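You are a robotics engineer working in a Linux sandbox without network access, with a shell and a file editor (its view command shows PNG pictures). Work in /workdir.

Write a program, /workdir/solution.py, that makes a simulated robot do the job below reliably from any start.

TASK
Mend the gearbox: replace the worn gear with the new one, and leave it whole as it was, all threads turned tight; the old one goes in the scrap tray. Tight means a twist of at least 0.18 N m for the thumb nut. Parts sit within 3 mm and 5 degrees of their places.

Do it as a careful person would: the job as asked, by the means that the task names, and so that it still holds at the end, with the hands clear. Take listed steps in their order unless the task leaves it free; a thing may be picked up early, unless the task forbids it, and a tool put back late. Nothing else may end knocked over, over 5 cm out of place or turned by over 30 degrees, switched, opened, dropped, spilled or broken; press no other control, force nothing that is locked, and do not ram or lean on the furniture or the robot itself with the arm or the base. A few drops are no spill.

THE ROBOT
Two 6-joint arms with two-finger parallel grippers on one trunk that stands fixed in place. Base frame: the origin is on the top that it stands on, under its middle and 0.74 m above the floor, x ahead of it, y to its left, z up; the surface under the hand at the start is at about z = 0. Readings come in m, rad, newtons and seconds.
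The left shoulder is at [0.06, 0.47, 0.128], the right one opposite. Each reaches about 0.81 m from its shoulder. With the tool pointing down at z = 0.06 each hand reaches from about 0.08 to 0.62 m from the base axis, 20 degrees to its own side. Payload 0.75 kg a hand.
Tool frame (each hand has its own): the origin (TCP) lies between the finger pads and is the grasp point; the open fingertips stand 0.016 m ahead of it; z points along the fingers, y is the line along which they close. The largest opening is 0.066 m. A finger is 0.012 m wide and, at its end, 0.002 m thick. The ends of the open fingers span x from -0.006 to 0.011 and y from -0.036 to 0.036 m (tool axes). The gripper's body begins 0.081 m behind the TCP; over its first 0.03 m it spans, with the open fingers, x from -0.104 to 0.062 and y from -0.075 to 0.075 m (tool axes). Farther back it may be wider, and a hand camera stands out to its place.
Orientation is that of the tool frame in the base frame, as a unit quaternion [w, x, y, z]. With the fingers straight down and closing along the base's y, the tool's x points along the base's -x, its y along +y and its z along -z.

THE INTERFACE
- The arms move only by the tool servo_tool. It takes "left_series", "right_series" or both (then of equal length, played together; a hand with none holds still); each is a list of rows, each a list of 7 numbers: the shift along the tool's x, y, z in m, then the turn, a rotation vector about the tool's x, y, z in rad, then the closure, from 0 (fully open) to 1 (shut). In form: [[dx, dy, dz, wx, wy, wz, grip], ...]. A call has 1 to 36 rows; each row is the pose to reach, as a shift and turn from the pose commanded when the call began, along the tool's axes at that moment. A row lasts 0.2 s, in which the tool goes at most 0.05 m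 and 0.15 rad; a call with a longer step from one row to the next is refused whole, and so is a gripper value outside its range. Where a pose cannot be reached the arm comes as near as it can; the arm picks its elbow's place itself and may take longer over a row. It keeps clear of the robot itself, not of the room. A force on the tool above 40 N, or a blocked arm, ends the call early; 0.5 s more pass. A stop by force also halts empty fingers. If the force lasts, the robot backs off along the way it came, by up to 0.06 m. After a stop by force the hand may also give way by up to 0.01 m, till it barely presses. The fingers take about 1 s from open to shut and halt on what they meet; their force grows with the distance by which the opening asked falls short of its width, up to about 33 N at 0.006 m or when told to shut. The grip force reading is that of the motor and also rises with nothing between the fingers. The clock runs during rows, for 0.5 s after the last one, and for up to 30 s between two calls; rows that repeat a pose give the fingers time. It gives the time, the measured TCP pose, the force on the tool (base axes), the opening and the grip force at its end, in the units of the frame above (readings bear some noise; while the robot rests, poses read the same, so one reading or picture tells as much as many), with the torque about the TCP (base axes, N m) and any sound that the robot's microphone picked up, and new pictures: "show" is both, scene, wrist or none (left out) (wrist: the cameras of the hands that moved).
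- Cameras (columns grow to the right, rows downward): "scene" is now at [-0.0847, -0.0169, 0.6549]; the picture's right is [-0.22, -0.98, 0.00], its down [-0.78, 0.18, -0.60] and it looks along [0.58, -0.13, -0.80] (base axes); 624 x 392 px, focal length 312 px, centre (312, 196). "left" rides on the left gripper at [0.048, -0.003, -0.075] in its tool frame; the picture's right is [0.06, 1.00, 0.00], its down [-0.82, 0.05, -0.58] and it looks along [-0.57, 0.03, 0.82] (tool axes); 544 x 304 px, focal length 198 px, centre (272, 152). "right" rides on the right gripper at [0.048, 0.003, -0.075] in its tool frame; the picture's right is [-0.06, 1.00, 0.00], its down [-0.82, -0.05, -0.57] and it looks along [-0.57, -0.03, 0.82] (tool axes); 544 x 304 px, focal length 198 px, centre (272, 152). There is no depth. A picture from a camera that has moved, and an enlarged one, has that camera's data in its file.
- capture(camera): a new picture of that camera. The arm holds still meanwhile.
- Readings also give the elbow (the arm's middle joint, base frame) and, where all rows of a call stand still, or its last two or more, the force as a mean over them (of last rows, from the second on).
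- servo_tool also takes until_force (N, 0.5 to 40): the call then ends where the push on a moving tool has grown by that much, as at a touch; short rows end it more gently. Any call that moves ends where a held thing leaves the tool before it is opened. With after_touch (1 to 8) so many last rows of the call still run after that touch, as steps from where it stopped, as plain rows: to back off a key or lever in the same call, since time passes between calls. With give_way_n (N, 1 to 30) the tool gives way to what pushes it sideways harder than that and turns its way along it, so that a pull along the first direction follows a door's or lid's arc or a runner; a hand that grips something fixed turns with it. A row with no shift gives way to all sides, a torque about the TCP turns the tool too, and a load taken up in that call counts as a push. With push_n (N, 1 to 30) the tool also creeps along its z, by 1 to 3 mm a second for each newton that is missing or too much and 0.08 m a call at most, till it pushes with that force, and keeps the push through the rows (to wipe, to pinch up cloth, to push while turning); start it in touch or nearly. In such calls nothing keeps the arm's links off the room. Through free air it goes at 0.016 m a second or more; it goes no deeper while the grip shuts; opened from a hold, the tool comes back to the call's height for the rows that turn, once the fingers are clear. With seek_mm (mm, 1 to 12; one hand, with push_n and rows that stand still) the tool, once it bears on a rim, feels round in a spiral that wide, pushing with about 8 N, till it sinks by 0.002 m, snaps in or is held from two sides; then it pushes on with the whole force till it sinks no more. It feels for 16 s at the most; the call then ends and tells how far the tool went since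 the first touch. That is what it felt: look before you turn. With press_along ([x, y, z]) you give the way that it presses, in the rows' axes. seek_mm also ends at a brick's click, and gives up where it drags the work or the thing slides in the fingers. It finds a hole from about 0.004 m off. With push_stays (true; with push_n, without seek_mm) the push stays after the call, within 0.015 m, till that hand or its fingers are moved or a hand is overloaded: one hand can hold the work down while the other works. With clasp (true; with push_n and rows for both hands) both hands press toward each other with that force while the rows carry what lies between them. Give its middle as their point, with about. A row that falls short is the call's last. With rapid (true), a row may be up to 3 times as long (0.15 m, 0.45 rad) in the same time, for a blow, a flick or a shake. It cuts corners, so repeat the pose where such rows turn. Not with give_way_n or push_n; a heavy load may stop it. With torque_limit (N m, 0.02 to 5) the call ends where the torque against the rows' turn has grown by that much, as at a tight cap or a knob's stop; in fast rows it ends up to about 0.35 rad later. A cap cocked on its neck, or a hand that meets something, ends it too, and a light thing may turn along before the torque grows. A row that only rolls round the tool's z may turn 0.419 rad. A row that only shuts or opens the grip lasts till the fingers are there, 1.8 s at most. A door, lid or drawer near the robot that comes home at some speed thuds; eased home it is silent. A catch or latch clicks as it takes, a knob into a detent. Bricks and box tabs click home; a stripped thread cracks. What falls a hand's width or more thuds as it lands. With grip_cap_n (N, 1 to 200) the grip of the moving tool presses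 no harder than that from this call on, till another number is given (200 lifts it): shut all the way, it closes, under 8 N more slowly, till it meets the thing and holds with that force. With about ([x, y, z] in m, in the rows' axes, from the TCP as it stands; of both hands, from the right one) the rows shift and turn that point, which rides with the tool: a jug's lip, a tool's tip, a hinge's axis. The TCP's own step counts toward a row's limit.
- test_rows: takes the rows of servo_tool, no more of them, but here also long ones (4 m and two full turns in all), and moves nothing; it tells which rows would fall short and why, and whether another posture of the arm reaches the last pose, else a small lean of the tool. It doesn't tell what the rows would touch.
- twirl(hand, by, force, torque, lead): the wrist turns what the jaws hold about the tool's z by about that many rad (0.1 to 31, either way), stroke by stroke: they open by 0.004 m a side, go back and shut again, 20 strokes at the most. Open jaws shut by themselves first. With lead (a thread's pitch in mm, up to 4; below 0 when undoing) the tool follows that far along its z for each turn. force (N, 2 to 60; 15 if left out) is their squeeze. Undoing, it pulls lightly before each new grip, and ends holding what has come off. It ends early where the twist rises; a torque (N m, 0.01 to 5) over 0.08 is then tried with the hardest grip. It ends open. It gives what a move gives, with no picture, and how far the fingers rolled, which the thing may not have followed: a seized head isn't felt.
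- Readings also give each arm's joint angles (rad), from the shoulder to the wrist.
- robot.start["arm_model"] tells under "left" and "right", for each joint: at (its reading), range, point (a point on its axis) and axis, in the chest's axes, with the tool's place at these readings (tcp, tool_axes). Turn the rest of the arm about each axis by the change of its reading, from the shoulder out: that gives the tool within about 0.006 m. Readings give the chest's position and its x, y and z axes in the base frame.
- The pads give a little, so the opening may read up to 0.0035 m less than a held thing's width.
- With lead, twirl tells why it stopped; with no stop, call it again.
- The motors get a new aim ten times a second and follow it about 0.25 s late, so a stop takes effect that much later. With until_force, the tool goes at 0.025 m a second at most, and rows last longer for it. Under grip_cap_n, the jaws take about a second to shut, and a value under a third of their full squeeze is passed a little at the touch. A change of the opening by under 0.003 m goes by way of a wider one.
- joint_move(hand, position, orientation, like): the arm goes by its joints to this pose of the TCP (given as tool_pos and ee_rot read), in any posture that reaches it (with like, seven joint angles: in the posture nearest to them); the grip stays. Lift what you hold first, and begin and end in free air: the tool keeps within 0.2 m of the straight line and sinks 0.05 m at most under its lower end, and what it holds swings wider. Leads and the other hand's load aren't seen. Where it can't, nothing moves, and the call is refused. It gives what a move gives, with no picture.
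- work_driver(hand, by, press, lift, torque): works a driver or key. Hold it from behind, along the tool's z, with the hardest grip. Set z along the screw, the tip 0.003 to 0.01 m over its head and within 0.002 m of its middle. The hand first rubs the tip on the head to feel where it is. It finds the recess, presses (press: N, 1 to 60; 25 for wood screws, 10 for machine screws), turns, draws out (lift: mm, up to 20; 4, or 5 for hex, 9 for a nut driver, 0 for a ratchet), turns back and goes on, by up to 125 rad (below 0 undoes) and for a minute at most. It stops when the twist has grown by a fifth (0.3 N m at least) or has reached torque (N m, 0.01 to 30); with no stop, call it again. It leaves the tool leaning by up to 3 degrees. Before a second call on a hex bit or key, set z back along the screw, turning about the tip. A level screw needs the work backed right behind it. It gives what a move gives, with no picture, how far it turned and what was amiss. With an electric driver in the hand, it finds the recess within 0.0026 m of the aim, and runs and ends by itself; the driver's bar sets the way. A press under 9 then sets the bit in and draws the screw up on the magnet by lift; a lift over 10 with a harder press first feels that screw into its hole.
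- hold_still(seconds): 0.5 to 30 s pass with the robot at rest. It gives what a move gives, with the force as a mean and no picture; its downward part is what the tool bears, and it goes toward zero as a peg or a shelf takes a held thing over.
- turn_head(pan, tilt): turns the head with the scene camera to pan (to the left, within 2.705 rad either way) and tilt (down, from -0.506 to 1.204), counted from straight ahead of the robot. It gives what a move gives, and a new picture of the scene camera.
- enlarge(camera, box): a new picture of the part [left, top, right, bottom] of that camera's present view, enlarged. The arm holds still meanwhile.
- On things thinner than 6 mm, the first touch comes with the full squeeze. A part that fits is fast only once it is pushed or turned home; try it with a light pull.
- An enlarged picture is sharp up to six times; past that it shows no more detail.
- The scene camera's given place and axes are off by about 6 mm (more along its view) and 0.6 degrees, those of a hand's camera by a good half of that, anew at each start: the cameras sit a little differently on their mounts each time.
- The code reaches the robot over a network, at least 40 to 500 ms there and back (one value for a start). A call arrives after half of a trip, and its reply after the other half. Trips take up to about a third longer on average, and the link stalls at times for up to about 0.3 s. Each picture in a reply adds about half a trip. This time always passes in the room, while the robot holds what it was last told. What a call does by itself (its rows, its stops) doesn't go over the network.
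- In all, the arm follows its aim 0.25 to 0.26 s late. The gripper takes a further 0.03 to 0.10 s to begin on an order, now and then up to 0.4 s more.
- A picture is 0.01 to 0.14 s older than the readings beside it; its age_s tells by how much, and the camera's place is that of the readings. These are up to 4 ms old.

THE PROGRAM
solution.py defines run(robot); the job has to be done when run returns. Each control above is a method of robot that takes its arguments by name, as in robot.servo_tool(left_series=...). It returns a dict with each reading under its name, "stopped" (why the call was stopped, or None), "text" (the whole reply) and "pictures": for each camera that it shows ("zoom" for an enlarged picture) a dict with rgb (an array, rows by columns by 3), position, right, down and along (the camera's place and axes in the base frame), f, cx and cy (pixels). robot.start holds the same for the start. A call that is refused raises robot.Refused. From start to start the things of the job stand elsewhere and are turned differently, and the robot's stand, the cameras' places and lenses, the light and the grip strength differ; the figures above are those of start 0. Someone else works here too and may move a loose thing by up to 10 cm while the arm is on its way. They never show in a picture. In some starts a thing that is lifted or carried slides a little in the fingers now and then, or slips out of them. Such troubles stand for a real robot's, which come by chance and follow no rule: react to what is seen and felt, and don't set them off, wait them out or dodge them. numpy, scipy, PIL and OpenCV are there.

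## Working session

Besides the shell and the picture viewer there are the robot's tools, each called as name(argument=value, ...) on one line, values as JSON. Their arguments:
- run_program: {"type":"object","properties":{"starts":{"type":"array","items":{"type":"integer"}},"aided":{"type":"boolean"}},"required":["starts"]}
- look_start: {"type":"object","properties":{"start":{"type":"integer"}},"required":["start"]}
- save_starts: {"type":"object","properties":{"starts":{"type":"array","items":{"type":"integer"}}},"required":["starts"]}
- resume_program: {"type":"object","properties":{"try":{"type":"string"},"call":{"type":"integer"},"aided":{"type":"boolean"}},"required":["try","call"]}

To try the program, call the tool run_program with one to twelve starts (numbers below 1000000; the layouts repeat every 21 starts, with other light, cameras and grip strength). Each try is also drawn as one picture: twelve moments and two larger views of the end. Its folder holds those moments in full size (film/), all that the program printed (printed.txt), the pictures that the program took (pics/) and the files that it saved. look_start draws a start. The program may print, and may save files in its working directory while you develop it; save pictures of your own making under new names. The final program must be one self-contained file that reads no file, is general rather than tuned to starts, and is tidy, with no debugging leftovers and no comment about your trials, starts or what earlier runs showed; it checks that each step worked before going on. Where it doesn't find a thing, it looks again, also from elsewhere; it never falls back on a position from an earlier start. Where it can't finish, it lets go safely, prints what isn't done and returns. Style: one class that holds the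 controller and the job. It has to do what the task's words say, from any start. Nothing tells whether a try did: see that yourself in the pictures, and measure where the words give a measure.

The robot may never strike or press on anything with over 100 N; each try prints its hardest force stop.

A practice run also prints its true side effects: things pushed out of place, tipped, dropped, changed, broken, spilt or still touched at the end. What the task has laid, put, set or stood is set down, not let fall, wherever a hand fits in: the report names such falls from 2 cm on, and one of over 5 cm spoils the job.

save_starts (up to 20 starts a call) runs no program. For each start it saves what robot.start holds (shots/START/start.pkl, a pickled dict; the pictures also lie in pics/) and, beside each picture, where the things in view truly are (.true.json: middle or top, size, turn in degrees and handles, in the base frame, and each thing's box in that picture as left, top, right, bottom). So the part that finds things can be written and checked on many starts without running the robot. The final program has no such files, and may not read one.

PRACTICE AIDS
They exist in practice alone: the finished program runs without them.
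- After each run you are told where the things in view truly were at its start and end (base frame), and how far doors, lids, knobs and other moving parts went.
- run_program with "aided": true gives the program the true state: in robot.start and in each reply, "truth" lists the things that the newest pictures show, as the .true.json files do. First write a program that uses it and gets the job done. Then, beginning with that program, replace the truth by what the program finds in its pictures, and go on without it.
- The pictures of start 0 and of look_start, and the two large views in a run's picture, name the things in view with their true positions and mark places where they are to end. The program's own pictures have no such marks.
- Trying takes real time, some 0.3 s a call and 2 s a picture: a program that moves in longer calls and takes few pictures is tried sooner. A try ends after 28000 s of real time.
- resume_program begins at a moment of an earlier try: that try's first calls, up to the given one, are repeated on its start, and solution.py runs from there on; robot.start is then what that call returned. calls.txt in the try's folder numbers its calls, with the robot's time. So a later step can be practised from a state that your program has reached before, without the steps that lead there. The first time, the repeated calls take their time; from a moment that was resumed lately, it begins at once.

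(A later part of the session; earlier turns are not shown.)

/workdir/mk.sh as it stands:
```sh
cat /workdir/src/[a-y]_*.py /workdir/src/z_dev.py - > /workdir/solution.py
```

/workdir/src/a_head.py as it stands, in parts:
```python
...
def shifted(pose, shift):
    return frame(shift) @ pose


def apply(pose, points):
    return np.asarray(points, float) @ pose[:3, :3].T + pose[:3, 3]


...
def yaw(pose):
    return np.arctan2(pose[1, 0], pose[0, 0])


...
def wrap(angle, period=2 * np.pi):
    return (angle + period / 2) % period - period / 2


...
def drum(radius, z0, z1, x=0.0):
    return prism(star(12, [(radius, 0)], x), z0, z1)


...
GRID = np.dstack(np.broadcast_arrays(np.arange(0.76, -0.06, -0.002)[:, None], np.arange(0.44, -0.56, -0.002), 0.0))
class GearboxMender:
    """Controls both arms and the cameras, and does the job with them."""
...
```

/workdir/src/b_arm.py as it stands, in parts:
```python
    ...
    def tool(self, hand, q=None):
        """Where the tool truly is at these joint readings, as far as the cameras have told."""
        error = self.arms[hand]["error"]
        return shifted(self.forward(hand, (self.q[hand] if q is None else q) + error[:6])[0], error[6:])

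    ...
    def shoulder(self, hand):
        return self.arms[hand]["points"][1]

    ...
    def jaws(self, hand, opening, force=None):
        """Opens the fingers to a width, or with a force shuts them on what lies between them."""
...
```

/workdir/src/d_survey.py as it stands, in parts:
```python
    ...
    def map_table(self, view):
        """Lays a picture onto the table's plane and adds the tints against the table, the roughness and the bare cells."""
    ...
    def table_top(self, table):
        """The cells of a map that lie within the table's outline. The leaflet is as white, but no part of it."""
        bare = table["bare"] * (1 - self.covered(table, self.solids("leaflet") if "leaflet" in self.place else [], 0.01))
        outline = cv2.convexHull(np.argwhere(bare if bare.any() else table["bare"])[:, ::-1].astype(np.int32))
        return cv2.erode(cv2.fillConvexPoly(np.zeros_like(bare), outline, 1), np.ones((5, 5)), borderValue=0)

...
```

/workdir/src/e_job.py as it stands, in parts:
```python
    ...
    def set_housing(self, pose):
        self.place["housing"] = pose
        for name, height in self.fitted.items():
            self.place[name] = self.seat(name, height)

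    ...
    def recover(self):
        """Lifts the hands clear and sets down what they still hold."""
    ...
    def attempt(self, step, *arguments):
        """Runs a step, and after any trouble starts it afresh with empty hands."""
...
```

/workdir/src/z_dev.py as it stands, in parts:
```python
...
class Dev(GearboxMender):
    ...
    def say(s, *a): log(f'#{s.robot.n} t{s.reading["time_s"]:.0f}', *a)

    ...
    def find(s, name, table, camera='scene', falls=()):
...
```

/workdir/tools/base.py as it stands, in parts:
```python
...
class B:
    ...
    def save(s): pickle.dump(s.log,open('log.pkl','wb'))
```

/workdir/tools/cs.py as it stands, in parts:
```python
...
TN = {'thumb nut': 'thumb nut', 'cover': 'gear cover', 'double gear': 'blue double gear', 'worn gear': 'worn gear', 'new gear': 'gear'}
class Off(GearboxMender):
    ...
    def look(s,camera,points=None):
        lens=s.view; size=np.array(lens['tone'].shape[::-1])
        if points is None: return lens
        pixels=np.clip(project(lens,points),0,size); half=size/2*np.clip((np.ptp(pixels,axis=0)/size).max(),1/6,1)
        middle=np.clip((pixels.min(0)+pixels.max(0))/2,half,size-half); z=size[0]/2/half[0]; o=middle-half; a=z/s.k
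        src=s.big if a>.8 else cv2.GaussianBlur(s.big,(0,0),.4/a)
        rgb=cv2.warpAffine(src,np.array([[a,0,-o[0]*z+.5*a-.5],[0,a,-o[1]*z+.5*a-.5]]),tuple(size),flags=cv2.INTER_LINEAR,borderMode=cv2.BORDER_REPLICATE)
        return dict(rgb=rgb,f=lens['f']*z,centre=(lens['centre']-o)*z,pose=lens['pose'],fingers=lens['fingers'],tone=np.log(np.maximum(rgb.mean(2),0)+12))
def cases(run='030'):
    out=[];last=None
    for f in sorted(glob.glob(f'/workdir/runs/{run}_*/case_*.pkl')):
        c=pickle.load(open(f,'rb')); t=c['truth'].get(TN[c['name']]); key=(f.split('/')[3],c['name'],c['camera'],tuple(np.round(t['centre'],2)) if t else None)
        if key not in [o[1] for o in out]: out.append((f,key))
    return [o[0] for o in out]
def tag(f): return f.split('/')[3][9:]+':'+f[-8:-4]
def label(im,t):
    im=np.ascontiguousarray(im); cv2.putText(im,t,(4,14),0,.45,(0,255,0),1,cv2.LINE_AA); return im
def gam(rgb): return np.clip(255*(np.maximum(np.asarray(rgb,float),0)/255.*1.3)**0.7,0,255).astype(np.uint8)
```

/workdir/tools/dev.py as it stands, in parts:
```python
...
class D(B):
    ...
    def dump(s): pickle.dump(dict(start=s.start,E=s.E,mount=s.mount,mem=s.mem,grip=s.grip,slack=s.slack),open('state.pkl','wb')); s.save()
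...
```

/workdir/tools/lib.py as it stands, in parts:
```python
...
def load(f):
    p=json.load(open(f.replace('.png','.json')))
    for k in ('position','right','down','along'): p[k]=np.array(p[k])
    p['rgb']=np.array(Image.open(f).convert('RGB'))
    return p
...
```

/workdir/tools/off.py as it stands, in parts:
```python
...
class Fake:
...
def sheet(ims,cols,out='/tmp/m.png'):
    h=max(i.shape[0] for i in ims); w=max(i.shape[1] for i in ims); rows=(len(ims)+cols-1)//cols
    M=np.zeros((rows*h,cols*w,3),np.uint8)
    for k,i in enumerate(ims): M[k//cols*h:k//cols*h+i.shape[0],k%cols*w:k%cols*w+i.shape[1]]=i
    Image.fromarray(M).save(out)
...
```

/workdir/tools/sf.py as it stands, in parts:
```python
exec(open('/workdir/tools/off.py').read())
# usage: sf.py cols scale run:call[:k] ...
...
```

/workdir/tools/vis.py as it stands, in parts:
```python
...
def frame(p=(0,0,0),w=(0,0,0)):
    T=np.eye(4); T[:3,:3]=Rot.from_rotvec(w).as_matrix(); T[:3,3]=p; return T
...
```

```bash
cd /workdir && awk '$1>=255 {printf "%s:%s:%s ", $1,$2,substr($4,1,3)} END{print ""}' runs/035_start49/calls.txt | fold -w 200; python3 - <<'EOF'
import json,glob
for s in (67,109,151,83,100,226,28):
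    T={}
    for f in glob.glob(f'/workdir/shots/{s}/pics/*.true.json'):
        d=json.load(open(f))
        for t in (d if isinstance(d,list) else d.get('things',[])):
            if 'centre' in t: T[t['name']]=([round(x,3) for x in t['centre']],t.get('yaw'),t.get('tilt'))
    print(s,T)
EOF
```

```text
255:382.2:ser 256:383.9:ser 257:384.0:enl 258:385.9:ser 259:386.0:enl 260:389.2:ser 261:391.3:ser 262:392.9:ser 263:393.0:enl 264:394.7:ser 265:398.7:ser 266:398.8:enl 267:400.0:ser 268:401.8:ser 269:
401.9:enl 270:403.4:ser 271:404.4:ser 272:405.4:ser 273:405.5:enl 274:406.0:enl 275:407.6:ser 276:408.6:ser 277:409.6:ser 278:409.7:enl 279:411.3:ser 280:413.1:ser 281:413.2:enl 282:416.5:ser 283:416.
6:enl 284:419.1:ser 285:419.2:enl 286:420.9:ser 287:422.0:ser 288:422.2:enl 289:423.7:ser 290:424.7:ser 291:425.7:ser 292:426.8:ser 293:426.9:enl 294:428.6:ser 295:429.8:ser 296:431.4:ser 297:432.2:se
r 298:433.0:ser 299:434.4:ser 300:436.1:ser 301:436.2:enl 302:438.2:ser 303:441.7:ser 304:441.8:enl 305:443.6:ser 306:445.2:ser 307:445.3:enl 308:446.6:ser 309:447.6:ser 310:447.8:enl 311:449.7:ser 31
2:451.6:ser 313:451.7:enl 314:455.4:ser 315:456.6:ser 316:461.5:ser 317:461.6:cap 318:462.0:enl 319:463.6:enl 320:471.2:ser 321:475.7:ser 322:475.8:cap 323:476.2:enl 324:483.8:enl 325:489.4:enl 326:49
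6.3:enl 327:502.9:enl 328:530.5:enl 329:557.3:ser 330:559.4:ser 331:559.5:cap 332:560.0:enl 333:569.6:enl 334:582.1:enl 335:591.4:enl 336:601.1:enl 337:609.2:enl 338:616.8:enl 339:624.1:enl 340:632.7:
enl 341:642.5:enl 342:652.1:enl 343:678.0:enl 344:708.1:enl 345:736.7:enl 346:761.9:enl 347:792.0:enl 348:822.2:enl 349:852.3:enl 350:887.4:ser 351:887.5:cap 352:888.0:enl 353:894.8:enl 354:902.1:enl 
355:910.2:enl 356:921.1:enl 357:948.2:enl 358:978.8:ser 359:983.1:ser 360:983.2:cap 361:983.7:enl 362:991.2:enl 363:998.5:enl 364:1028.6:enl 365:1057.8:ser 366:1064.5:ser 367:1064.6:enl 368:1066.3:ser
 369:1067.3:ser 370:1068.3:ser 371:1071.3:ser 372:1072.2:ser 373:1074.9:ser 374:1075.0:enl 375:1076.1:ser 376:1082.8:ser 377:1084.9:ser 378:1085.0:cap 379:1085.4:enl 380:1092.9:enl 381:1099.5:enl 382:
1129.7:enl 383:1157.1:ser 384:1163.2:ser 385:1163.3:enl 386:1165.1:ser 387:1168.2:ser 388:1169.0:ser 389:1177.0:ser 390:1182.2:ser 391:1187.9:ser 392:1188.0:enl 393:1189.3:ser 394:1190.4:ser 395:1193.
4:ser 396:1194.3:ser 397:1202.2:ser 398:1207.2:ser 399:1213.4:ser 400:1213.8:enl 401:1215.0:ser 402:1216.2:ser 403:1219.2:ser 404:1220.1:ser 405:1227.8:ser 406:1233.0:ser 407:1233.9:ser 408:1234.0:enl
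 409:1235.4:ser 410:1236.4:ser 411:1237.3:ser 412:1238.1:ser 413:1238.9:ser 414:1239.8:ser 415:1240.6:ser 416:1241.4:ser 417:1241.5:enl 418:1242.6:ser 419:1243.4:ser 420:1244.2:ser 421:1245.0:ser 422:
1245.8:ser 423:1246.7:ser 424:1247.5:ser 425:1248.3:ser 426:1250.4:ser 427:1251.8:ser 428:1254.5:ser 429:1260.4:ser 
67 {'gear': ([0.341, 0.113, 0.02], -165.0, 20), 'gear cover': ([0.424, -0.057, 0.035], 135.0, 0), 'thumb nut': ([0.424, -0.057, 0.066], 135.0, 0), 'paper cup': ([0.315, -0.145, 0.056], 120.0, 0), 'leaflet': ([0.262, -0.38, 0.133], 138.0, 0), 'drive housing': ([0.454, -0.086, 0.036], 135.0, 0), 'scrap tray': ([0.593, -0.263, 0.014], 159.0, 0)}
109 {'gear': ([0.341, 0.113, 0.02], -165.0, 20), 'gear cover': ([0.424, -0.057, 0.035], 135.0, 0), 'thumb nut': ([0.424, -0.057, 0.066], 135.0, 0), 'paper cup': ([0.315, -0.145, 0.056], 120.0, 0), 'leaflet': ([0.257, -0.383, 0.133], 137.0, 0), 'drive housing': ([0.454, -0.086, 0.036], 135.0, 0), 'scrap tray': ([0.593, -0.263, 0.014], 159.0, 0)}
151 {'gear': ([0.341, 0.113, 0.02], -165.0, 20), 'gear cover': ([0.424, -0.057, 0.035], 135.0, 0), 'thumb nut': ([0.424, -0.057, 0.066], 135.0, 0), 'paper cup': ([0.315, -0.145, 0.056], 120.0, 0), 'leaflet': ([0.257, -0.381, 0.133], 137.0, 0), 'drive housing': ([0.454, -0.086, 0.036], 135.0, 0), 'scrap tray': ([0.593, -0.263, 0.014], 159.0, 0)}
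83 {'gear': ([0.233, 0.217, 0.021], -73.0, 22), 'gear cover': ([0.318, 0.049, 0.035], 135.0, 0), 'thumb nut': ([0.318, 0.049, 0.066], 135.0, 0), 'paper cup': ([0.209, -0.039, 0.056], 120.0, 0), 'drive housing': ([0.348, 0.02, 0.036], 135.0, 0), 'leaflet': ([0.157, -0.258, 0.133], 132.0, 0), 'scrap tray': ([0.551, -0.083, 0.014], 136.0, 0)}
100 {'gear': ([0.392, 0.107, 0.013], -46.0, 0), 'gear cover': ([0.354, 0.014, 0.035], 135.0, 0), 'thumb nut': ([0.354, 0.014, 0.066], 135.0, 0), 'paper cup': ([0.244, -0.074, 0.056], 120.0, 0), 'drive housing': ([0.383, -0.015, 0.036], 135.0, 0), 'leaflet': ([0.133, -0.264, 0.133], 140.0, 0), 'scrap tray': ([0.579, -0.145, 0.014], 162.0, 0)}
226 {'gear': ([0.392, 0.107, 0.013], -46.0, 0), 'gear cover': ([0.354, 0.014, 0.035], 135.0, 0), 'thumb nut': ([0.354, 0.014, 0.066], 135.0, 0), 'paper cup': ([0.244, -0.074, 0.056], 120.0, 0), 'drive housing': ([0.383, -0.015, 0.036], 135.0, 0), 'leaflet': ([0.134, -0.264, 0.133], 141.0, 0), 'scrap tray': ([0.579, -0.145, 0.014], 162.0, 0)}
28 {'gear': ([0.203, 0.096, 0.013], 57.0, 0), 'gear cover': ([0.389, -0.021, 0.035], 135.0, 0), 'thumb nut': ([0.389, -0.021, 0.066], 135.0, 0), 'paper cup': ([0.279, -0.11, 0.056], 120.0, 0), 'leaflet': ([0.162, -0.226, 0.133], 135.0, 0), 'scrap tray': ([0.452, -0.248, 0.014], 147.0, 0), 'drive housing': ([0.418, -0.051, 0.036], 135.0, 0)}
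```

```bash
cd /workdir && python3 - <<'EOF'
from PIL import Image
ims=[Image.open(f'shots/{s}/pics/000_scene.png').convert('RGB') for s in (67,109,100,226)]
w,h=ims[0].size
M=Image.new('RGB',(2*w,2*h))
for k,i in enumerate(ims): M.paste(i,(k%2*w,k//2*h))
M.save('/tmp/m.png')
EOF
```

```text
(no output)
```

View /tmp/m.png

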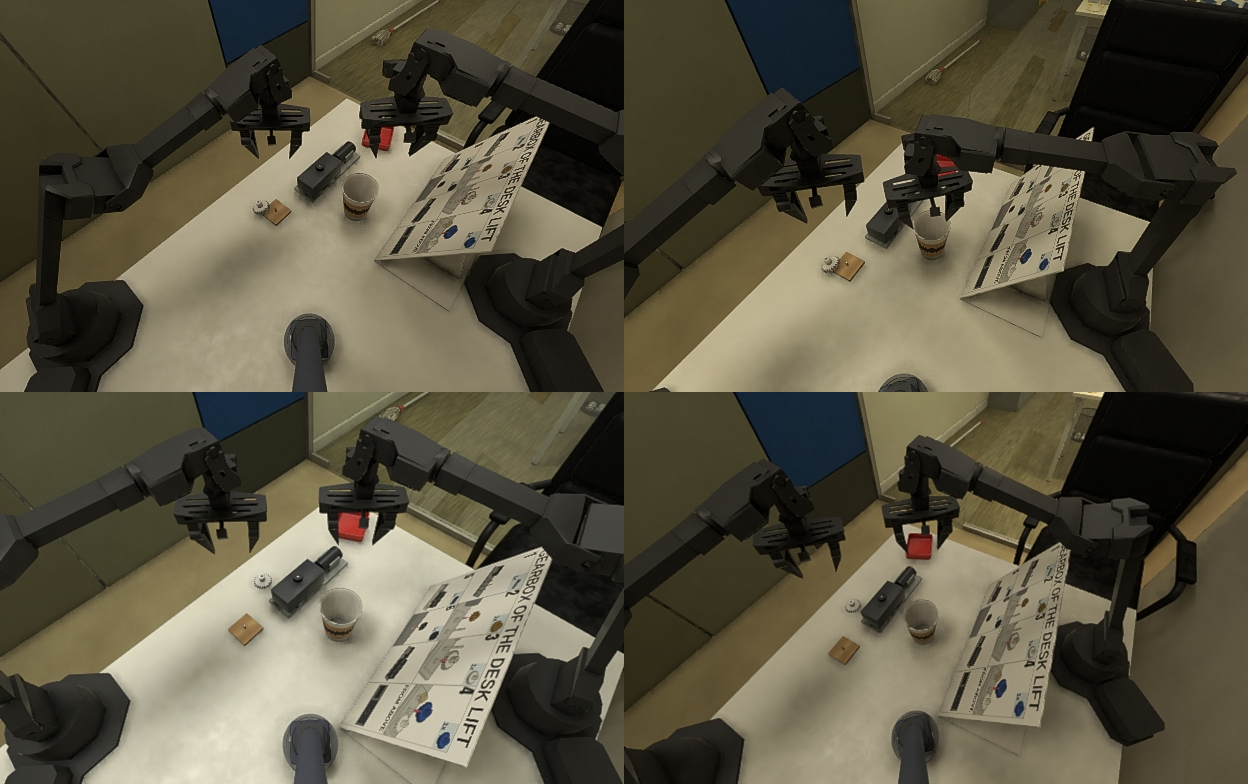

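```bash
cd /workdir && ls runs/037_start49 | head -30 && cat > tools/r49.txt <<'EOF'


def run(robot):
    s = Dev(robot, '/workdir/runs/037_start49/state_put_incover.pkl')
    s.troubles = (RuntimeError, np.linalg.LinAlgError, robot.Refused)
    for a in s.arms.values(): a['lag'] = np.zeros(6)
    s.record = True
    try:
        s.jaws('left', 0.04)
        s.lost['thumb nut'] = s.tool('left')[:3, 3]; s.place.pop('thumb nut')
        s.say('lost at', s.lost['thumb nut'])
        s.set_housing(shifted(s.place['housing'], (-0.006, 0.014, 0)))
        s.recover()
        s.attempt(s.put_in, 'thumb nut')
    finally: s.dump()
EOF
sh mk.sh < tools/r49.txt
```

```text
calls.txt
film
film.png
fits.pkl
log.txt
pics
printed.txt
solution.py
state_put_back.pkl
state_put_incover.pkl
state_put_indoublegear.pkl
state_put_innewgear.pkl
state_put_inthumbnut.pkl
state_scrapworngear.pkl
state_screw_on.pkl
state_survey.pkl
state_take_outcover.pkl
state_take_outdoublegear.pkl
state_take_outthumbnut.pkl
state_take_outworngear.pkl
state_unscrew.pkl
```

resume_program(try="035_start49", call=314, aided=true)

```text
start 49: the program crashed; ended at 1561 s after 342 calls; force stops 0; side effects: none; picture: runs/038_start49/film.png
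truly, at the start (base frame, m): gear middle [0.203, 0.096, 0.013], turned 57.0 degrees; gear cover middle [0.389, -0.021, 0.035], turned 135.0 degrees; thumb nut middle [0.389, -0.021, 0.066], turned 135.0 degrees; scrap tray top [0.452, -0.247, 0.004], turned 148.0 degrees; scrap tray middle [0.452, -0.247, 0.014], turned 148.0 degrees; paper cup middle [0.279, -0.11, 0.056], turned 120.0 degrees; drive housing middle [0.418, -0.051, 0.036], turned 135.0 degrees; leaflet middle [0.168, -0.224, 0.133], turned 137.0 degrees
truly, at the end (base frame, m): gear cover middle [0.376, 0.004, 0.035], turned 133.0 degrees; thumb nut middle [0.189, 0.213, 0.013], turned 47.0 degrees; worn gear middle [0.132, 0.006, 0.013], turned 111.0 degrees; scrap tray top [0.452, -0.247, 0.004], turned 148.0 degrees; paper cup middle [0.279, -0.11, 0.056], turned 120.0 degrees; leaflet middle [0.168, -0.224, 0.133], turned 137.0 degrees; scrap tray middle [0.452, -0.247, 0.014], turned 148.0 degrees; drive housing middle [0.405, -0.026, 0.036], turned 133.0 degrees
Trying again, as the thumb nut was not found.
Traceback (most recent call last):
  File "solution.py", line 1841, in run
    s.attempt(s.put_in, 'thumb nut')
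    ~~~~~~~~~^^^^^^^^^^^^^^^^^^^^^^^
  File "solution.py", line 1827, in attempt
    r = super().attempt(logged, *a); s.keep(step.__name__ + ''.join(map(str, a[:1])).replace(' ', '')); return r
  File "solution.py", line 1608, in attempt
    return step(*arguments)
  File "solution.py", line 1822, in logged
    try: return step(*a)
                ~~~~^^^^
  File "solution.py", line 1552, in put_in
    self.seek(name)
    ~~~~~~~~~^^^^^^
  File "solution.py", line 1715, in seek
    super().seek(name)
    ~~~~~~~~~~~~^^^^^^
  File "solution.py", line 919, in seek
    self.locate(name)
    ~~~~~~~~~~~^^^^^^
  File "solution.py", line 902, in locate
    raise RuntimeError(f"the {name} was not found")
RuntimeError: the thumb nut was not found
```

```bash
cd /workdir; grep -v "route" runs/038_start49/log.txt | cut -c1-150 | head -90; ls runs/038_start49
```

```text
#1 t453 lost at [0.25 0.11 0.12]
#1 t453 RECOVER
#1 t453 STEP put_in thumb nut
#14 t456    identify left thumb nut [234.63 -84.8   -0.  ] [244.05 -91.3    5.92] -6 tilt 29 0.2
#15 t456    identify left thumb nut [292.13  44.1   49.  ] [292.62  46.24  53.87] 0 tilt 24 0.23
#16 t456    identify left thumb nut [292.13  44.82  24.  ] [296.77  50.21  21.8 ] 3 tilt 22 0.29
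#17 t456    identify left thumb nut [294.75  36.18  57.  ] [297.82  45.79  52.6 ] -6 tilt 20 0.23
#18 t456    identify left thumb nut [234.63 -84.8   -0.  ] [244.22 -96.85   8.08] -15 tilt 38 0.25
#19 t456    identify left thumb nut [292.13  44.1   49.  ] [286.57  58.95  73.69] 29 tilt 46 0.25
#19 t456    FIND left thumb nut False
      truth thumb nut [0.189, 0.213, 0.013] 47.0 90
#32 t498    identify left thumb nut [365.33   9.75  61.46] [363.29   8.02  56.94] 2 tilt 0 0.15
#33 t498    identify left thumb nut [312.69  55.18  57.  ] [310.53  49.77  54.1 ] 8 tilt 21 0.33
#34 t498    identify left thumb nut [327.62  63.32  57.  ] [334.39  72.66  46.09] 4 tilt 22 0.31
#35 t498    identify left thumb nut [376.93  19.26  57.46] [375.35  15.77  60.77] -5 tilt 14 0.12
#36 t498    identify left thumb nut [353.74   0.24  57.46] [362.45   7.67  55.79] 2 tilt 0 0.12
#37 t498    identify left thumb nut [356.    44.78  57.46] [340.2   59.85  52.84] 0 tilt 0 0.21
#38 t498    identify left thumb nut [332.81  25.75  57.46] [318.54  32.88  48.93] -9 tilt 0 0.2
#39 t498    identify left thumb nut [397.86  -6.25  57.46] [394.92 -13.01  63.63] 8 tilt 0 0.11
#40 t498    identify left thumb nut [374.67 -25.28  57.46] [381.85 -24.72  79.39] 5 tilt 16 0.19
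#41 t498    identify left thumb nut [312.69  55.18  57.  ] [307.98  36.13  31.4 ] 5 tilt 20 0.32
#42 t498    identify left thumb nut [327.62  63.32  57.  ] [334.64  72.52  43.83] 5 tilt 30 0.29
#43 t498    identify left thumb nut [376.93  19.26  57.46] [375.36   9.25  78.42] 40 tilt 96 0.1
#44 t498    identify left thumb nut [353.74   0.24  57.46] [354.49   4.01  75.92] -7 tilt 41 0.1
#45 t498    identify left thumb nut [356.    44.78  57.46] [349.4   51.95  42.56] 9 tilt 23 0.13
#46 t498    identify left thumb nut [332.81  25.75  57.46] [317.85  27.82  48.8 ] 14 tilt 28 0.15
#47 t498    identify left thumb nut [397.86  -6.25  57.46] [397.36 -17.41  70.3 ] 16 tilt 49 0.07
#48 t498    identify left thumb nut [374.67 -25.28  57.46] [370.11 -26.54  51.68] -18 tilt 83 0.1
#48 t498    FIND left thumb nut False
      truth thumb nut [0.189, 0.213, 0.013] 47.0 90
#51 t635    identify scene thumb nut [195.8  202.73  -0.  ] [184.36 197.63  -0.72] 0 tilt 0 0.35
#52 t635    identify scene thumb nut [178.08 186.97  -0.  ] [181.16 196.33   3.09] -14 tilt 13 0.42
#53 t635    identify scene thumb nut [295.36  34.08  46.  ] [297.05  20.61  46.63] 36 tilt 17 0.32
#54 t635    identify scene thumb nut [ 12.65 -65.11  -0.  ] [  5.29 -57.84  -0.02] -1 tilt 0 0.32
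#55 t635    identify scene thumb nut [195.8  202.73  -0.  ] [180.46 200.42   1.14] -16 tilt 30 0.4
#56 t635    identify scene thumb nut [178.08 186.97  -0.  ] [190.02 199.73   6.22] -14 tilt 42 0.34
#56 t635    FIND scene thumb nut False
      truth thumb nut [0.189, 0.213, 0.013] 47.0 90
#58 t635    identify scene thumb nut [193.76 202.27  -0.  ] [191.62 198.36   0.26] -5 tilt 26 0.25
#59 t635    identify scene thumb nut [172.1  192.42  -0.  ] [182.09 200.93   4.13] 4 tilt 24 0.06
#60 t635    identify scene thumb nut [297.43  31.63  45.  ] [296.49  25.42  41.77] 16 tilt 13 0.3
#61 t635    identify scene thumb nut [193.76 202.27  -0.  ] [189.34 191.66  12.49] 8 tilt 112 0.38
#62 t635    identify scene thumb nut [172.1  192.42  -0.  ] [177.43 191.65  18.66] -88 tilt 104 0.42
#62 t635    FIND scene thumb nut False
      truth thumb nut [0.189, 0.213, 0.013] 47.0 90
#64 t635    identify scene thumb nut [197.68 199.18  -0.  ] [190.02 194.14   0.8 ] 1 tilt 19 0.33
#65 t635    identify scene thumb nut [176.02 189.34  -0.  ] [185.21 196.24   3.23] -1 tilt 22 0.37
#66 t635    identify scene thumb nut [304.35  12.15   6.  ] [314.04  21.44  14.45] -7 tilt 19 0.3
#67 t635    identify scene thumb nut [298.    30.91  41.  ] [284.26  13.59  27.45] 17 tilt 32 0.32
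#68 t635    identify scene thumb nut [197.68 199.18  -0.  ] [191.96 190.2    1.41] -2 tilt 31 0.39
#69 t635    identify scene thumb nut [176.02 189.34  -0.  ] [186.89 191.45   4.54] 7 tilt 25 0.37
#69 t635    FIND scene thumb nut False
      truth thumb nut [0.189, 0.213, 0.013] 47.0 90
#81 t757    FIND left thumb nut False
      truth thumb nut [0.189, 0.213, 0.013] 47.0 90
#94 t762    identify left thumb nut [251.44 -73.63  -0.  ] [268.95 -84.49   4.6 ] 22 tilt 12 0.33
#95 t762    identify left thumb nut [316.56   7.83  26.  ] [313.8   24.67  11.34] 8 tilt 0 0.26
#96 t762    identify left thumb nut [301.9   35.56  57.  ] [307.56  32.15  55.27] 7 tilt 1 0.32
#97 t762    identify left thumb nut [327.36  -5.36  31.  ] [339.09 -10.17  54.45] 16 tilt 16 0.3
#98 t762    identify left thumb nut [251.44 -73.63  -0.  ] [249.65 -84.02   6.21] -18 tilt 39 0.37
#99 t762    identify left thumb nut [316.56   7.83  26.  ] [331.4    8.2   28.17] 42 tilt 83 0.21
#99 t762    FIND left thumb nut False
      truth thumb nut [0.189, 0.213, 0.013] 47.0 90
#112 t805    identify left thumb nut [270.96 147.07  -0.  ] [278.96 132.19   4.7 ] 11 tilt 24 -0.15
#113 t805    identify left thumb nut [321.01  68.86  49.  ] [316.78  81.61  24.02] -7 tilt 19 0.27
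#114 t805    identify left thumb nut [391.71 -48.49  57.  ] [407.31 -44.84  65.36] 4 tilt 25 0.27
#115 t805    identify left thumb nut [335.26  -3.05  57.  ] [343.73  -2.11  58.16] -7 tilt 15 0.08
#116 t805    identify left thumb nut [270.96 147.07  -0.  ] [277.36 132.34   4.58] -10 tilt 26 -0.16
#117 t805    identify left thumb nut [321.01  68.86  49.  ] [326.81  75.61  53.27] -24 tilt 40 0.22
#117 t805    FIND left thumb nut False
      truth thumb nut [0.189, 0.213, 0.013] 47.0 90
#130 t854    identify left thumb nut [196.96 203.28  -0.  ] [193.11 207.31  -0.74] 6 tilt 16 -0.07
#131 t854    identify left thumb nut [314.29   2.51   9.  ] [314.41   5.6  -15.12] 23 tilt 0 0.35
#132 t854    identify left thumb nut [227.43 -99.6   -0.  ] [ 233.64 -112.29    7.96] -6 tilt 19 0.21
#133 t854    identify left thumb nut [196.96 203.28  -0.  ] [192.96 199.24  17.69] 68 tilt 127 0.28
#134 t854    identify left thumb nut [314.29   2.51   9.  ] [326.64   8.11  11.79] 52 tilt 113 0.36
#134 t854    FIND left thumb nut False
      truth thumb nut [0.189, 0.213, 0.013] 47.0 90
#147 t900    identify left thumb nut [322.33  55.36  57.  ] [319.9   48.37  73.43] 3 tilt 18 0.19
#148 t900    identify left thumb nut [249.84 -71.84  -0.  ] [257.77 -85.51   2.62] 1 tilt 23 0.28
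#149 t900    identify left thumb nut [336.    64.93  57.  ] [344.94  65.94  58.88] 10 tilt 16 0.22
#150 t900    identify left thumb nut [322.33  55.36  57.  ] [321.81  39.96  65.58] 21 tilt 66 0.2
#151 t900    identify left thumb nut [249.84 -71.84  -0.  ] [266.99 -83.52   5.61] 15 tilt 33 0.35
#151 t900    FIND left thumb nut False
      truth thumb nut [0.189, 0.213, 0.013] 47.0 90
#156 t956    fit thumb nut [-1.57  4.57  2.57] [ 0.01  0.11 -0.02] 0.69
#156 t956    fit  [-1.57  4.57  2.57] [ 0.01  0.11 -0.01] 0.69
#156 t956    fit  [-1.57  4.57  2.58] [ 0.01  0.11 -0.01] 0.69
#167 t956    identify right thumb nut [353.13  61.47  57.  ] [348.83  61.66  48.7 ] 4 tilt 17 0.07
#168 t956    identify right thumb nut [ 237.01 -129.88   -0.  ] [ 249.61 -118.      4.12] 4 tilt 16 0.42
calls.txt
case_0013.pkl
case_0031.pkl
case_0050.pkl
case_0057.pkl
case_0063.pkl
case_0081.pkl
case_0093.pkl
case_0111.pkl
case_0129.pkl
case_0146.pkl
case_0166.pkl
case_0185.pkl
case_0203.pkl
case_0222.pkl
case_0229.pkl
case_0235.pkl
case_0253.pkl
case_0265.pkl
case_0283.pkl
case_0301.pkl
case_0318.pkl
case_0336.pkl
film
film.png
fits.pkl
log.txt
pics
printed.txt
solution.py
```

View /workdir/runs/038_start49/film.png

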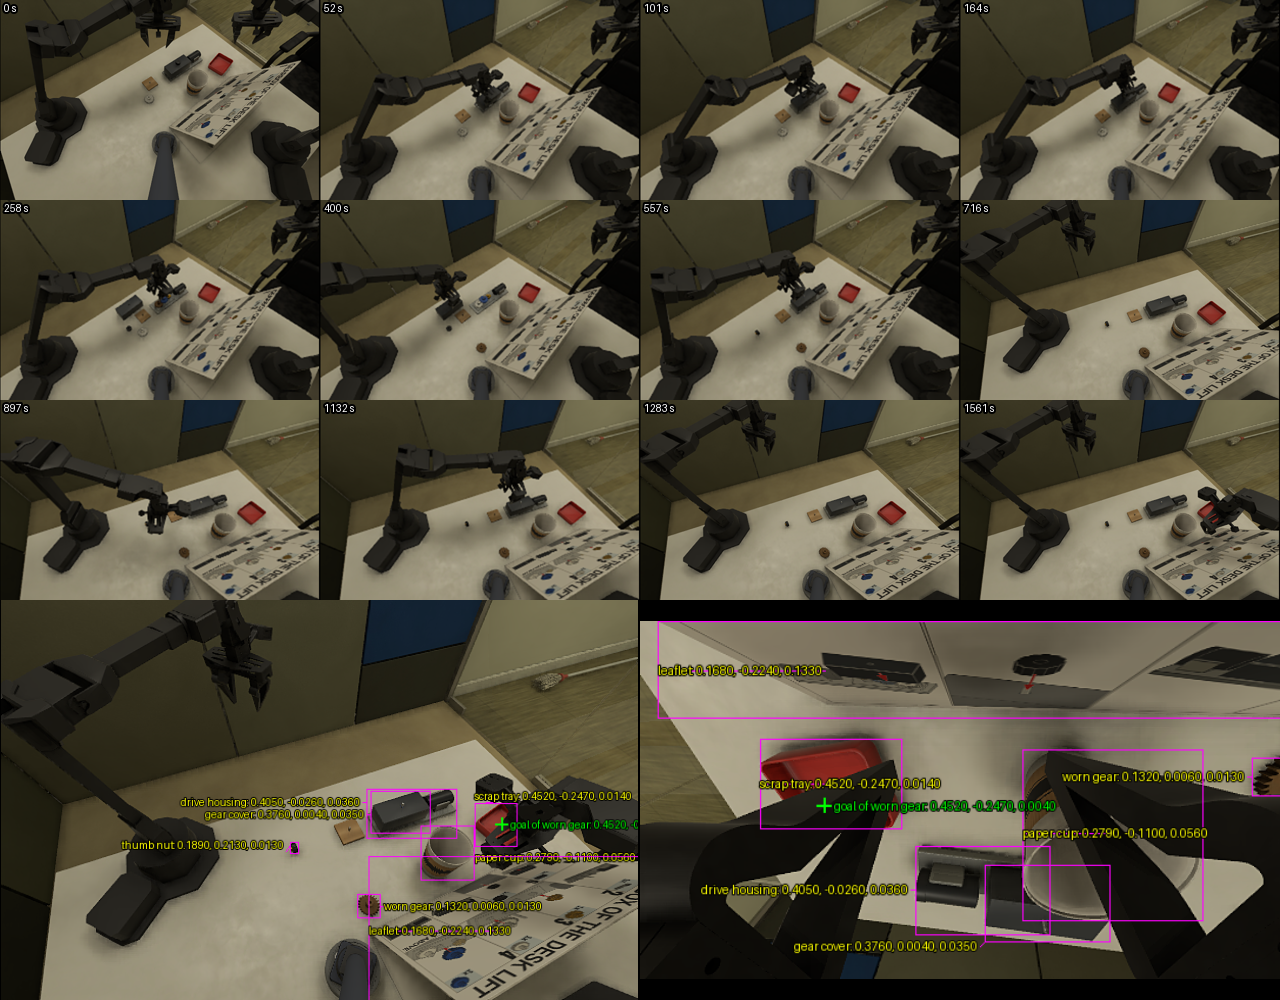

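```bash
cd /workdir && cat > /tmp/k1.py <<'EOF'
exec(open('/workdir/tools/cs.py').read())
import collections
for run in ('029','030','031','032','038'):
    for f in cases(run):
        c=pickle.load(open(f,'rb')); t=c['truth'].get(TN[c['name']])
        if t: print(run,tag(f),c['name'],c['camera'],np.round(t['centre'],3),t['tilt'])
EOF
python3 /tmp/k1.py; cat /tmp/c7.py | head -40
```

```text
030 42:0108 thumb nut left [0.389 0.05  0.072] 0
030 42:0122 thumb nut scene [0.389 0.05  0.072] 0
030 42:0153 thumb nut left [ 1.041  0.808 -0.732] 180
030 42:0167 thumb nut scene [ 1.041  0.808 -0.732] 180
030 42:0288 cover left [0.389 0.05  0.035] 0
030 42:0302 cover scene [0.389 0.05  0.035] 0
030 42:0402 double gear left [ 0.296 -0.116  0.018] 0
030 42:0416 double gear scene [ 0.296 -0.116  0.018] 0
030 42:0573 worn gear left [0.381 0.066 0.041] 85
030 42:0587 worn gear scene [0.381 0.066 0.041] 85
030 42:0742 new gear left [0.327 0.126 0.013] 0
030 42:0756 new gear scene [0.327 0.126 0.013] 0
030 42:0792 new gear left [0.223 0.148 0.014] 134
030 42:0806 new gear scene [0.223 0.148 0.014] 134
030 42:0840 new gear left [0.152 0.203 0.013] 0
030 42:0854 new gear scene [0.152 0.203 0.013] 0
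030 56:0103 thumb nut left [0.354 0.085 0.072] 0
030 56:0117 thumb nut scene [0.354 0.085 0.072] 0
030 56:0148 thumb nut left [0.397 0.133 0.008] 180
030 56:0162 thumb nut scene [0.397 0.133 0.008] 180
030 56:0217 cover left [0.351 0.087 0.035] 0
030 56:0231 cover scene [0.351 0.087 0.035] 0
030 56:0331 double gear left [0.352 0.087 0.036] 0
030 56:0345 double gear scene [0.352 0.087 0.036] 0
030 59:0107 thumb nut left [0.4   0.068 0.066] 0
030 59:0121 thumb nut scene [0.4   0.068 0.066] 0
030 59:0155 thumb nut left [0.467 0.088 0.008] 0
030 59:0169 thumb nut scene [0.467 0.088 0.008] 0
030 59:0219 cover left [0.352 0.085 0.043] 17
030 59:0233 cover scene [0.352 0.085 0.043] 17
030 59:0276 cover left [0.389 0.049 0.035] 0
030 59:0290 cover scene [0.389 0.049 0.035] 0
030 59:0343 double gear left [0.454 0.119 0.018] 137
030 59:0357 double gear scene [0.454 0.119 0.018] 137
030 59:0537 worn gear left [0.459 0.08  0.013] 0
030 59:0551 worn gear scene [0.459 0.08  0.013] 0
030 59:0589 worn gear left [0.326 0.117 0.019] 17
030 59:0603 worn gear scene [0.326 0.117 0.019] 17
030 59:0658 new gear left [0.33  0.113 0.02 ] 21
030 59:0672 new gear scene [0.33  0.113 0.02 ] 21
030 59:0706 new gear left [0.315 0.124 0.015] 133
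030 59:0720 new gear scene [0.315 0.124 0.015] 133
030 59:0748 new gear left [0.312 0.116 0.014] 134
030 59:0762 new gear scene [0.312 0.116 0.014] 134
030 59:0838 new gear left [0.317 0.116 0.014] 134
030 59:0852 new gear scene [0.317 0.116 0.014] 134
030 81:0099 thumb nut left [0.384 0.124 0.008] 0
030 81:0113 thumb nut scene [0.384 0.124 0.008] 0
030 81:0155 thumb nut left [0.356 0.111 0.066] 0
030 81:0169 thumb nut scene [0.356 0.111 0.066] 0
030 81:0222 cover left [0.352 0.083 0.035] 0
030 81:0236 cover scene [0.352 0.083 0.035] 0
030 81:0269 cover left [0.317 0.119 0.043] 17
030 81:0283 cover scene [0.317 0.119 0.043] 17
030 81:0332 double gear left [0.352 0.083 0.036] 0
030 81:0346 double gear scene [0.352 0.083 0.036] 0
030 81:0377 double gear left [ 1.598  0.248 -0.722] 137
030 81:0391 double gear scene [ 1.598  0.248 -0.722] 137
030 81:0517 worn gear left [0.225 0.044 0.013] 0
030 81:0531 worn gear scene [0.225 0.044 0.013] 0
030 81:0566 worn gear left [0.279 0.147 0.013] 0
030 81:0580 worn gear scene [0.279 0.147 0.013] 0
030 81:0630 new gear left [0.342 0.097 0.041] 91
030 81:0644 new gear scene [0.342 0.097 0.041] 91
031 24:0108 thumb nut left [0.427 0.089 0.008] 0
031 24:0151 thumb nut left [0.408 0.054 0.071] 90
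031 24:0158 thumb nut scene [0.408 0.054 0.071] 90
031 24:0224 thumb nut left [0.382 0.057 0.07 ] 43
031 24:0270 thumb nut left [0.452 0.11  0.008] 0
031 24:0314 cover left [0.383 0.044 0.035] 0
031 24:0345 cover left [0.365 0.058 0.047] 13
031 24:0392 double gear left [ 1.243  0.243 -0.722] 137
031 24:0419 worn gear left [ 0.323 -0.033  0.014] 134
031 24:0424 worn gear scene [ 0.323 -0.033  0.014] 134
031 24:0519 new gear left [0.369 0.127 0.02 ] 19
031 24:0551 new gear left [0.391 0.143 0.013] 0
031 24:0582 new gear left [0.302 0.118 0.014] 134
031 24:0633 new gear scene [0.301 0.116 0.014] 134
031 24:0689 new gear left [0.296 0.27  0.013] 0
031 31:0103 thumb nut left [0.411 0.06  0.071] 93
031 31:0110 thumb nut scene [0.411 0.06  0.071] 93
031 31:0203 thumb nut left [0.388 0.05  0.066] 180
031 31:0211 thumb nut scene [0.388 0.05  0.066] 180
031 31:0325 thumb nut right [0.388 0.05  0.066] 180
031 31:0499 cover left [0.383 0.059 0.049] 12
031 31:0546 double gear left [0.462 0.116 0.018] 180
031 31:0583 double gear left [0.226 0.141 0.018] 0
031 31:0614 double gear left [0.429 0.106 0.018] 137
031 31:0643 double gear left [0.237 0.079 0.018] 0
031 31:0673 double gear left [0.448 0.097 0.018] 180
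031 31:0704 double gear left [0.223 0.147 0.018] 0
031 31:0750 worn gear left [0.32  0.109 0.02 ] 18
031 31:0784 worn gear left [0.322 0.134 0.013] 180
031 31:0821 worn gear left [0.117 0.012 0.024] 90
031 31:0853 worn gear left [0.079 0.133 0.013] 0
031 31:0882 worn gear left [0.317 0.1   0.02 ] 21
031 31:0944 new gear left [0.283 0.147 0.023] 0
031 31:0974 new gear left [0.328 0.126 0.013] 0
031 31:1006 new gear left [0.292 0.149 0.023] 0
031 32:0107 thumb nut left [0.344 0.027 0.066] 0
031 32:0139 thumb nut left [0.39  0.004 0.066] 180
031 32:0147 thumb nut scene [0.39  0.004 0.066] 180
031 32:0262 thumb nut right [0.39  0.004 0.066] 180
031 32:0436 cover left [0.321 0.048 0.043] 16
031 32:0493 double gear left [ 0.696  0.218 -0.719] 52
031 32:0523 worn gear left [ 0.309 -0.059  0.013] 0
031 32:0555 worn gear left [ 0.258 -0.088  0.014] 127
031 32:0560 worn gear scene [ 0.258 -0.088  0.014] 127
031 32:0679 worn gear right [ 0.258 -0.088  0.014] 127
031 32:0861 new gear left [0.306 0.096 0.019] 18
031 32:0893 new gear left [ 0.307 -0.046  0.014] 134
031 32:0904 new gear scene [ 0.307 -0.046  0.014] 134
031 33:0103 thumb nut left [0.403 0.064 0.066] 0
031 33:0111 thumb nut scene [0.403 0.064 0.066] 0
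031 33:0157 thumb nut left [0.401 0.04  0.071] 90
031 33:0163 thumb nut scene [0.401 0.04  0.071] 90
031 33:0230 thumb nut left [0.447 0.153 0.008] 0
031 33:0260 thumb nut left [0.431 0.081 0.008] 180
031 33:0366 cover left [0.384 0.055 0.049] 13
031 33:0416 double gear left [0.303 0.053 0.021] 51
031 33:0418 double gear scene [0.303 0.053 0.021] 51
031 33:0464 double gear left [0.3   0.029 0.018] 0
031 33:0496 double gear left [0.374 0.152 0.018] 136
031 33:0574 worn gear left [0.272 0.115 0.02 ] 18
031 33:0611 worn gear left [0.365 0.073 0.031] 0
031 33:0639 worn gear left [0.271 0.077 0.014] 134
031 33:0674 worn gear left [0.113 0.025 0.013] 0
031 33:0725 new gear left [0.316 0.115 0.015] 134
031 33:0733 new gear scene [0.316 0.115 0.015] 134
031 33:0792 new gear left [0.161 0.123 0.013] 0
031 33:0824 new gear left [0.326 0.118 0.019] 17
031 33:0860 new gear left [0.293 0.074 0.019] 18
038 49:0013 thumb nut left [0.189 0.213 0.013] 90
038 49:0050 thumb nut scene [0.189 0.213 0.013] 90
038 49:0166 thumb nut right [0.189 0.213 0.013] 90
exec(open('/workdir/tools/cs.py').read())
ims=[]
for f in ['runs/031_start31/case_0203.pkl','runs/031_start32/case_0139.pkl']:
    s=Off('/workdir/'+f); print(s.lost, s.place['housing'][:3,3], s.fitted)
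    ims+= [gam(s.view['rgb']), gam(s.look('x',drum(.05,0,.02)+s.tc)['rgb'])]
sheet(ims,2)
```

```bash
cd /workdir && cat > /tmp/k2.py <<'EOF'
exec(open('/workdir/tools/cs.py').read())
ims=[]
for n in (13,50,57,63,111,129):
    s=Off(f'/workdir/runs/038_start49/case_{n:04d}.pkl')
    ims.append(label(cv2.resize(gam(s.view['rgb']),(420,250)),str(n)))
    v=s.look(0,drum(.03,-.01,.02)+s.tc); ims.append(label(cv2.resize(gam(v['rgb']),(420,250)),str(n)))
sheet(ims,4)
EOF
python3 /tmp/k2.py
```

```text
(no output)
```

View /tmp/m.png

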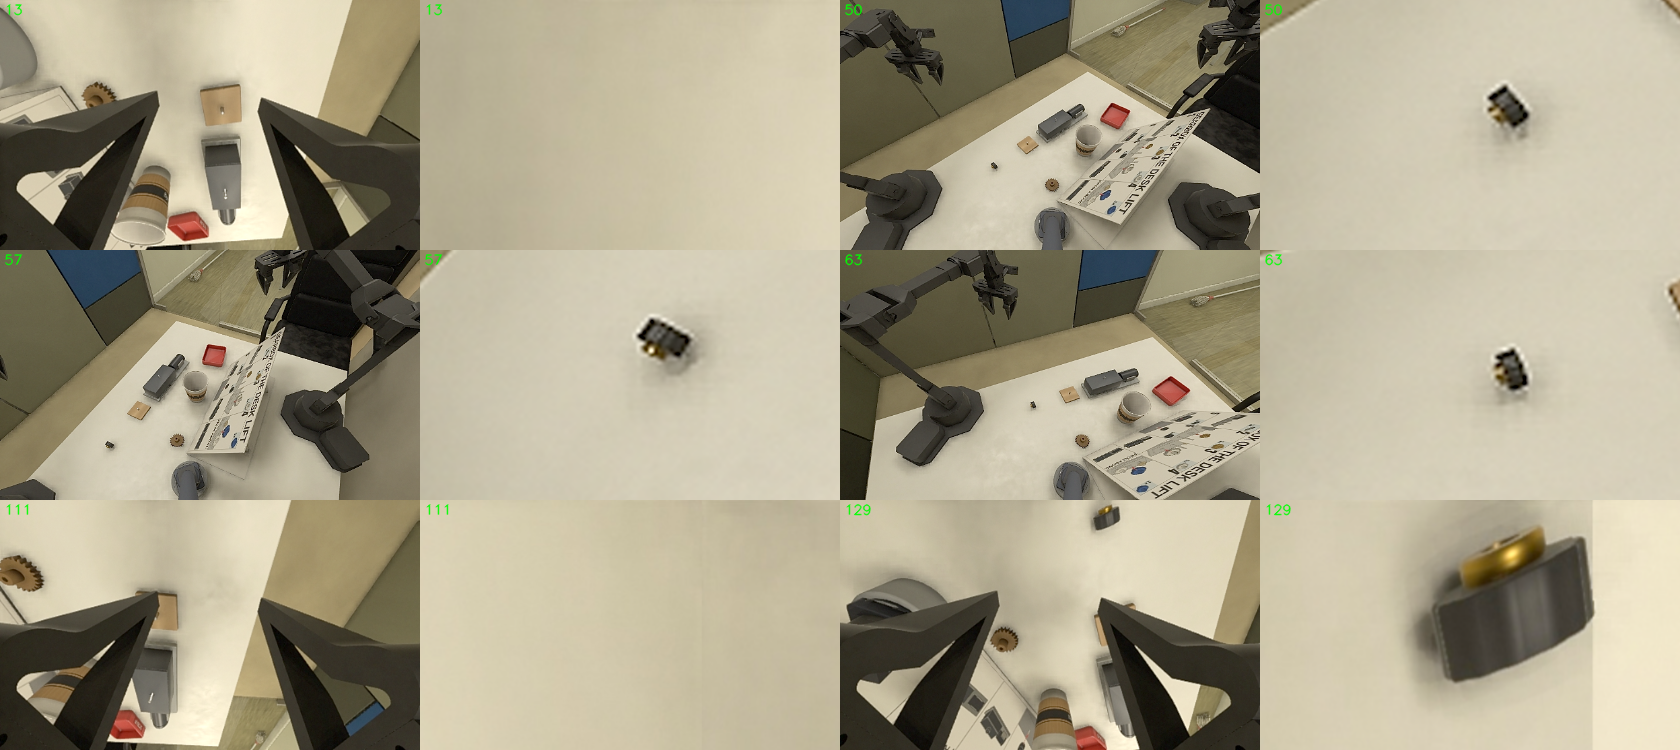

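```bash
cd /workdir && cat > /tmp/k3.py <<'EOF'
exec(open('/workdir/tools/off.py').read())
for f in sorted(glob.glob('/workdir/runs/03[2-7]*/state_survey.pkl')):
    st=pickle.load(open(f,'rb')); P=st['place']; h=P['housing']
    print(f.split('/')[3], h[:2,3].round(3), {k:((inv(h)@P[k])[:2,3].round(3).tolist(), round(np.degrees(wrap(yaw(inv(h)@P[k]),np.pi/2)))) for k in ('block','cup','new gear') if k in P})
for n in (67,):
    st=pickle.load(open(f'/workdir/shots/{n}/start.pkl','rb'))
    r=Fake(st); r.Refused=KeyError; s=GearboxMender(r)
    s.look=lambda cam,points=None: s.lenses['scene']
    t=s.map_table(s.lenses['scene'])
    for name in ('gearbox','block','cup'): print(name, s.find(name,t), s.place.get(name,frame())[:3,3], np.degrees(yaw(s.place.get(name,frame()))))
    h=s.place['gearbox']; print((inv(h)@s.place['block'])[:2,3]); top=s.table_top(t); c=apply(inv(h),GRID[top>0]); k=np.abs(c[:,0])<.02; print('table y range',c[k,1].min(),c[k,1].max()); print(s.shoulder('left'))
EOF
python3 /tmp/k3.py
```

```text
032_start10 [0.386 0.048] {'block': ([0.165, -0.014], 0), 'cup': ([0.02, 0.145], -45), 'new gear': ([0.229, 0.123], -37)}
032_start11 [0.356 0.016] {'block': ([0.163, -0.023], -3), 'cup': ([0.026, 0.143], 42), 'new gear': ([0.254, -0.066], 33)}
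032_start12 [0.39  0.051] {'block': ([0.16, -0.031], -5), 'cup': ([0.037, 0.143], 40), 'new gear': ([0.167, 0.023], -40)}
032_start3 [0.387 0.045] {'block': ([0.158, -0.007], 6), 'cup': ([-0.405, 0.212], -40), 'new gear': ([0.076, -0.084], -36)}
033_start15 [0.351 0.082] {'block': ([0.162, -0.015], 0), 'cup': ([0.015, 0.141], -45), 'new gear': ([0.13, 0.027], -44)}
033_start19 [0.357 0.09 ] {'block': ([0.161, -0.033], -7), 'cup': ([0.032, 0.139], 39), 'new gear': ([0.167, 0.087], -45)}
033_start2 [ 0.389 -0.021] {'block': ([0.165, -0.016], -1), 'new gear': ([0.195, 0.015], -43)}
033_start3 [0.389 0.043] {'block': ([0.158, -0.009], 5), 'cup': ([0.0, 0.136], -40), 'new gear': ([0.076, -0.087], -36)}
037_start49 [ 0.385 -0.027] {'block': ([0.155, -0.005], 6), 'cup': ([-0.003, 0.139], -39), 'new gear': ([0.202, 0.067], -40)}
gearbox True [ 0.421  -0.0632 -0.0025] 134.8820875250535
block True [0.3192 0.0622 0.0006] 46.56886635906085
cup True [ 0.3154 -0.1491 -0.0012] 0.0003413139223326157
[ 0.1607 -0.0163]
table y range -0.16254096107299076 0.5101428491373947
[0.0599 0.47   0.1279]
```

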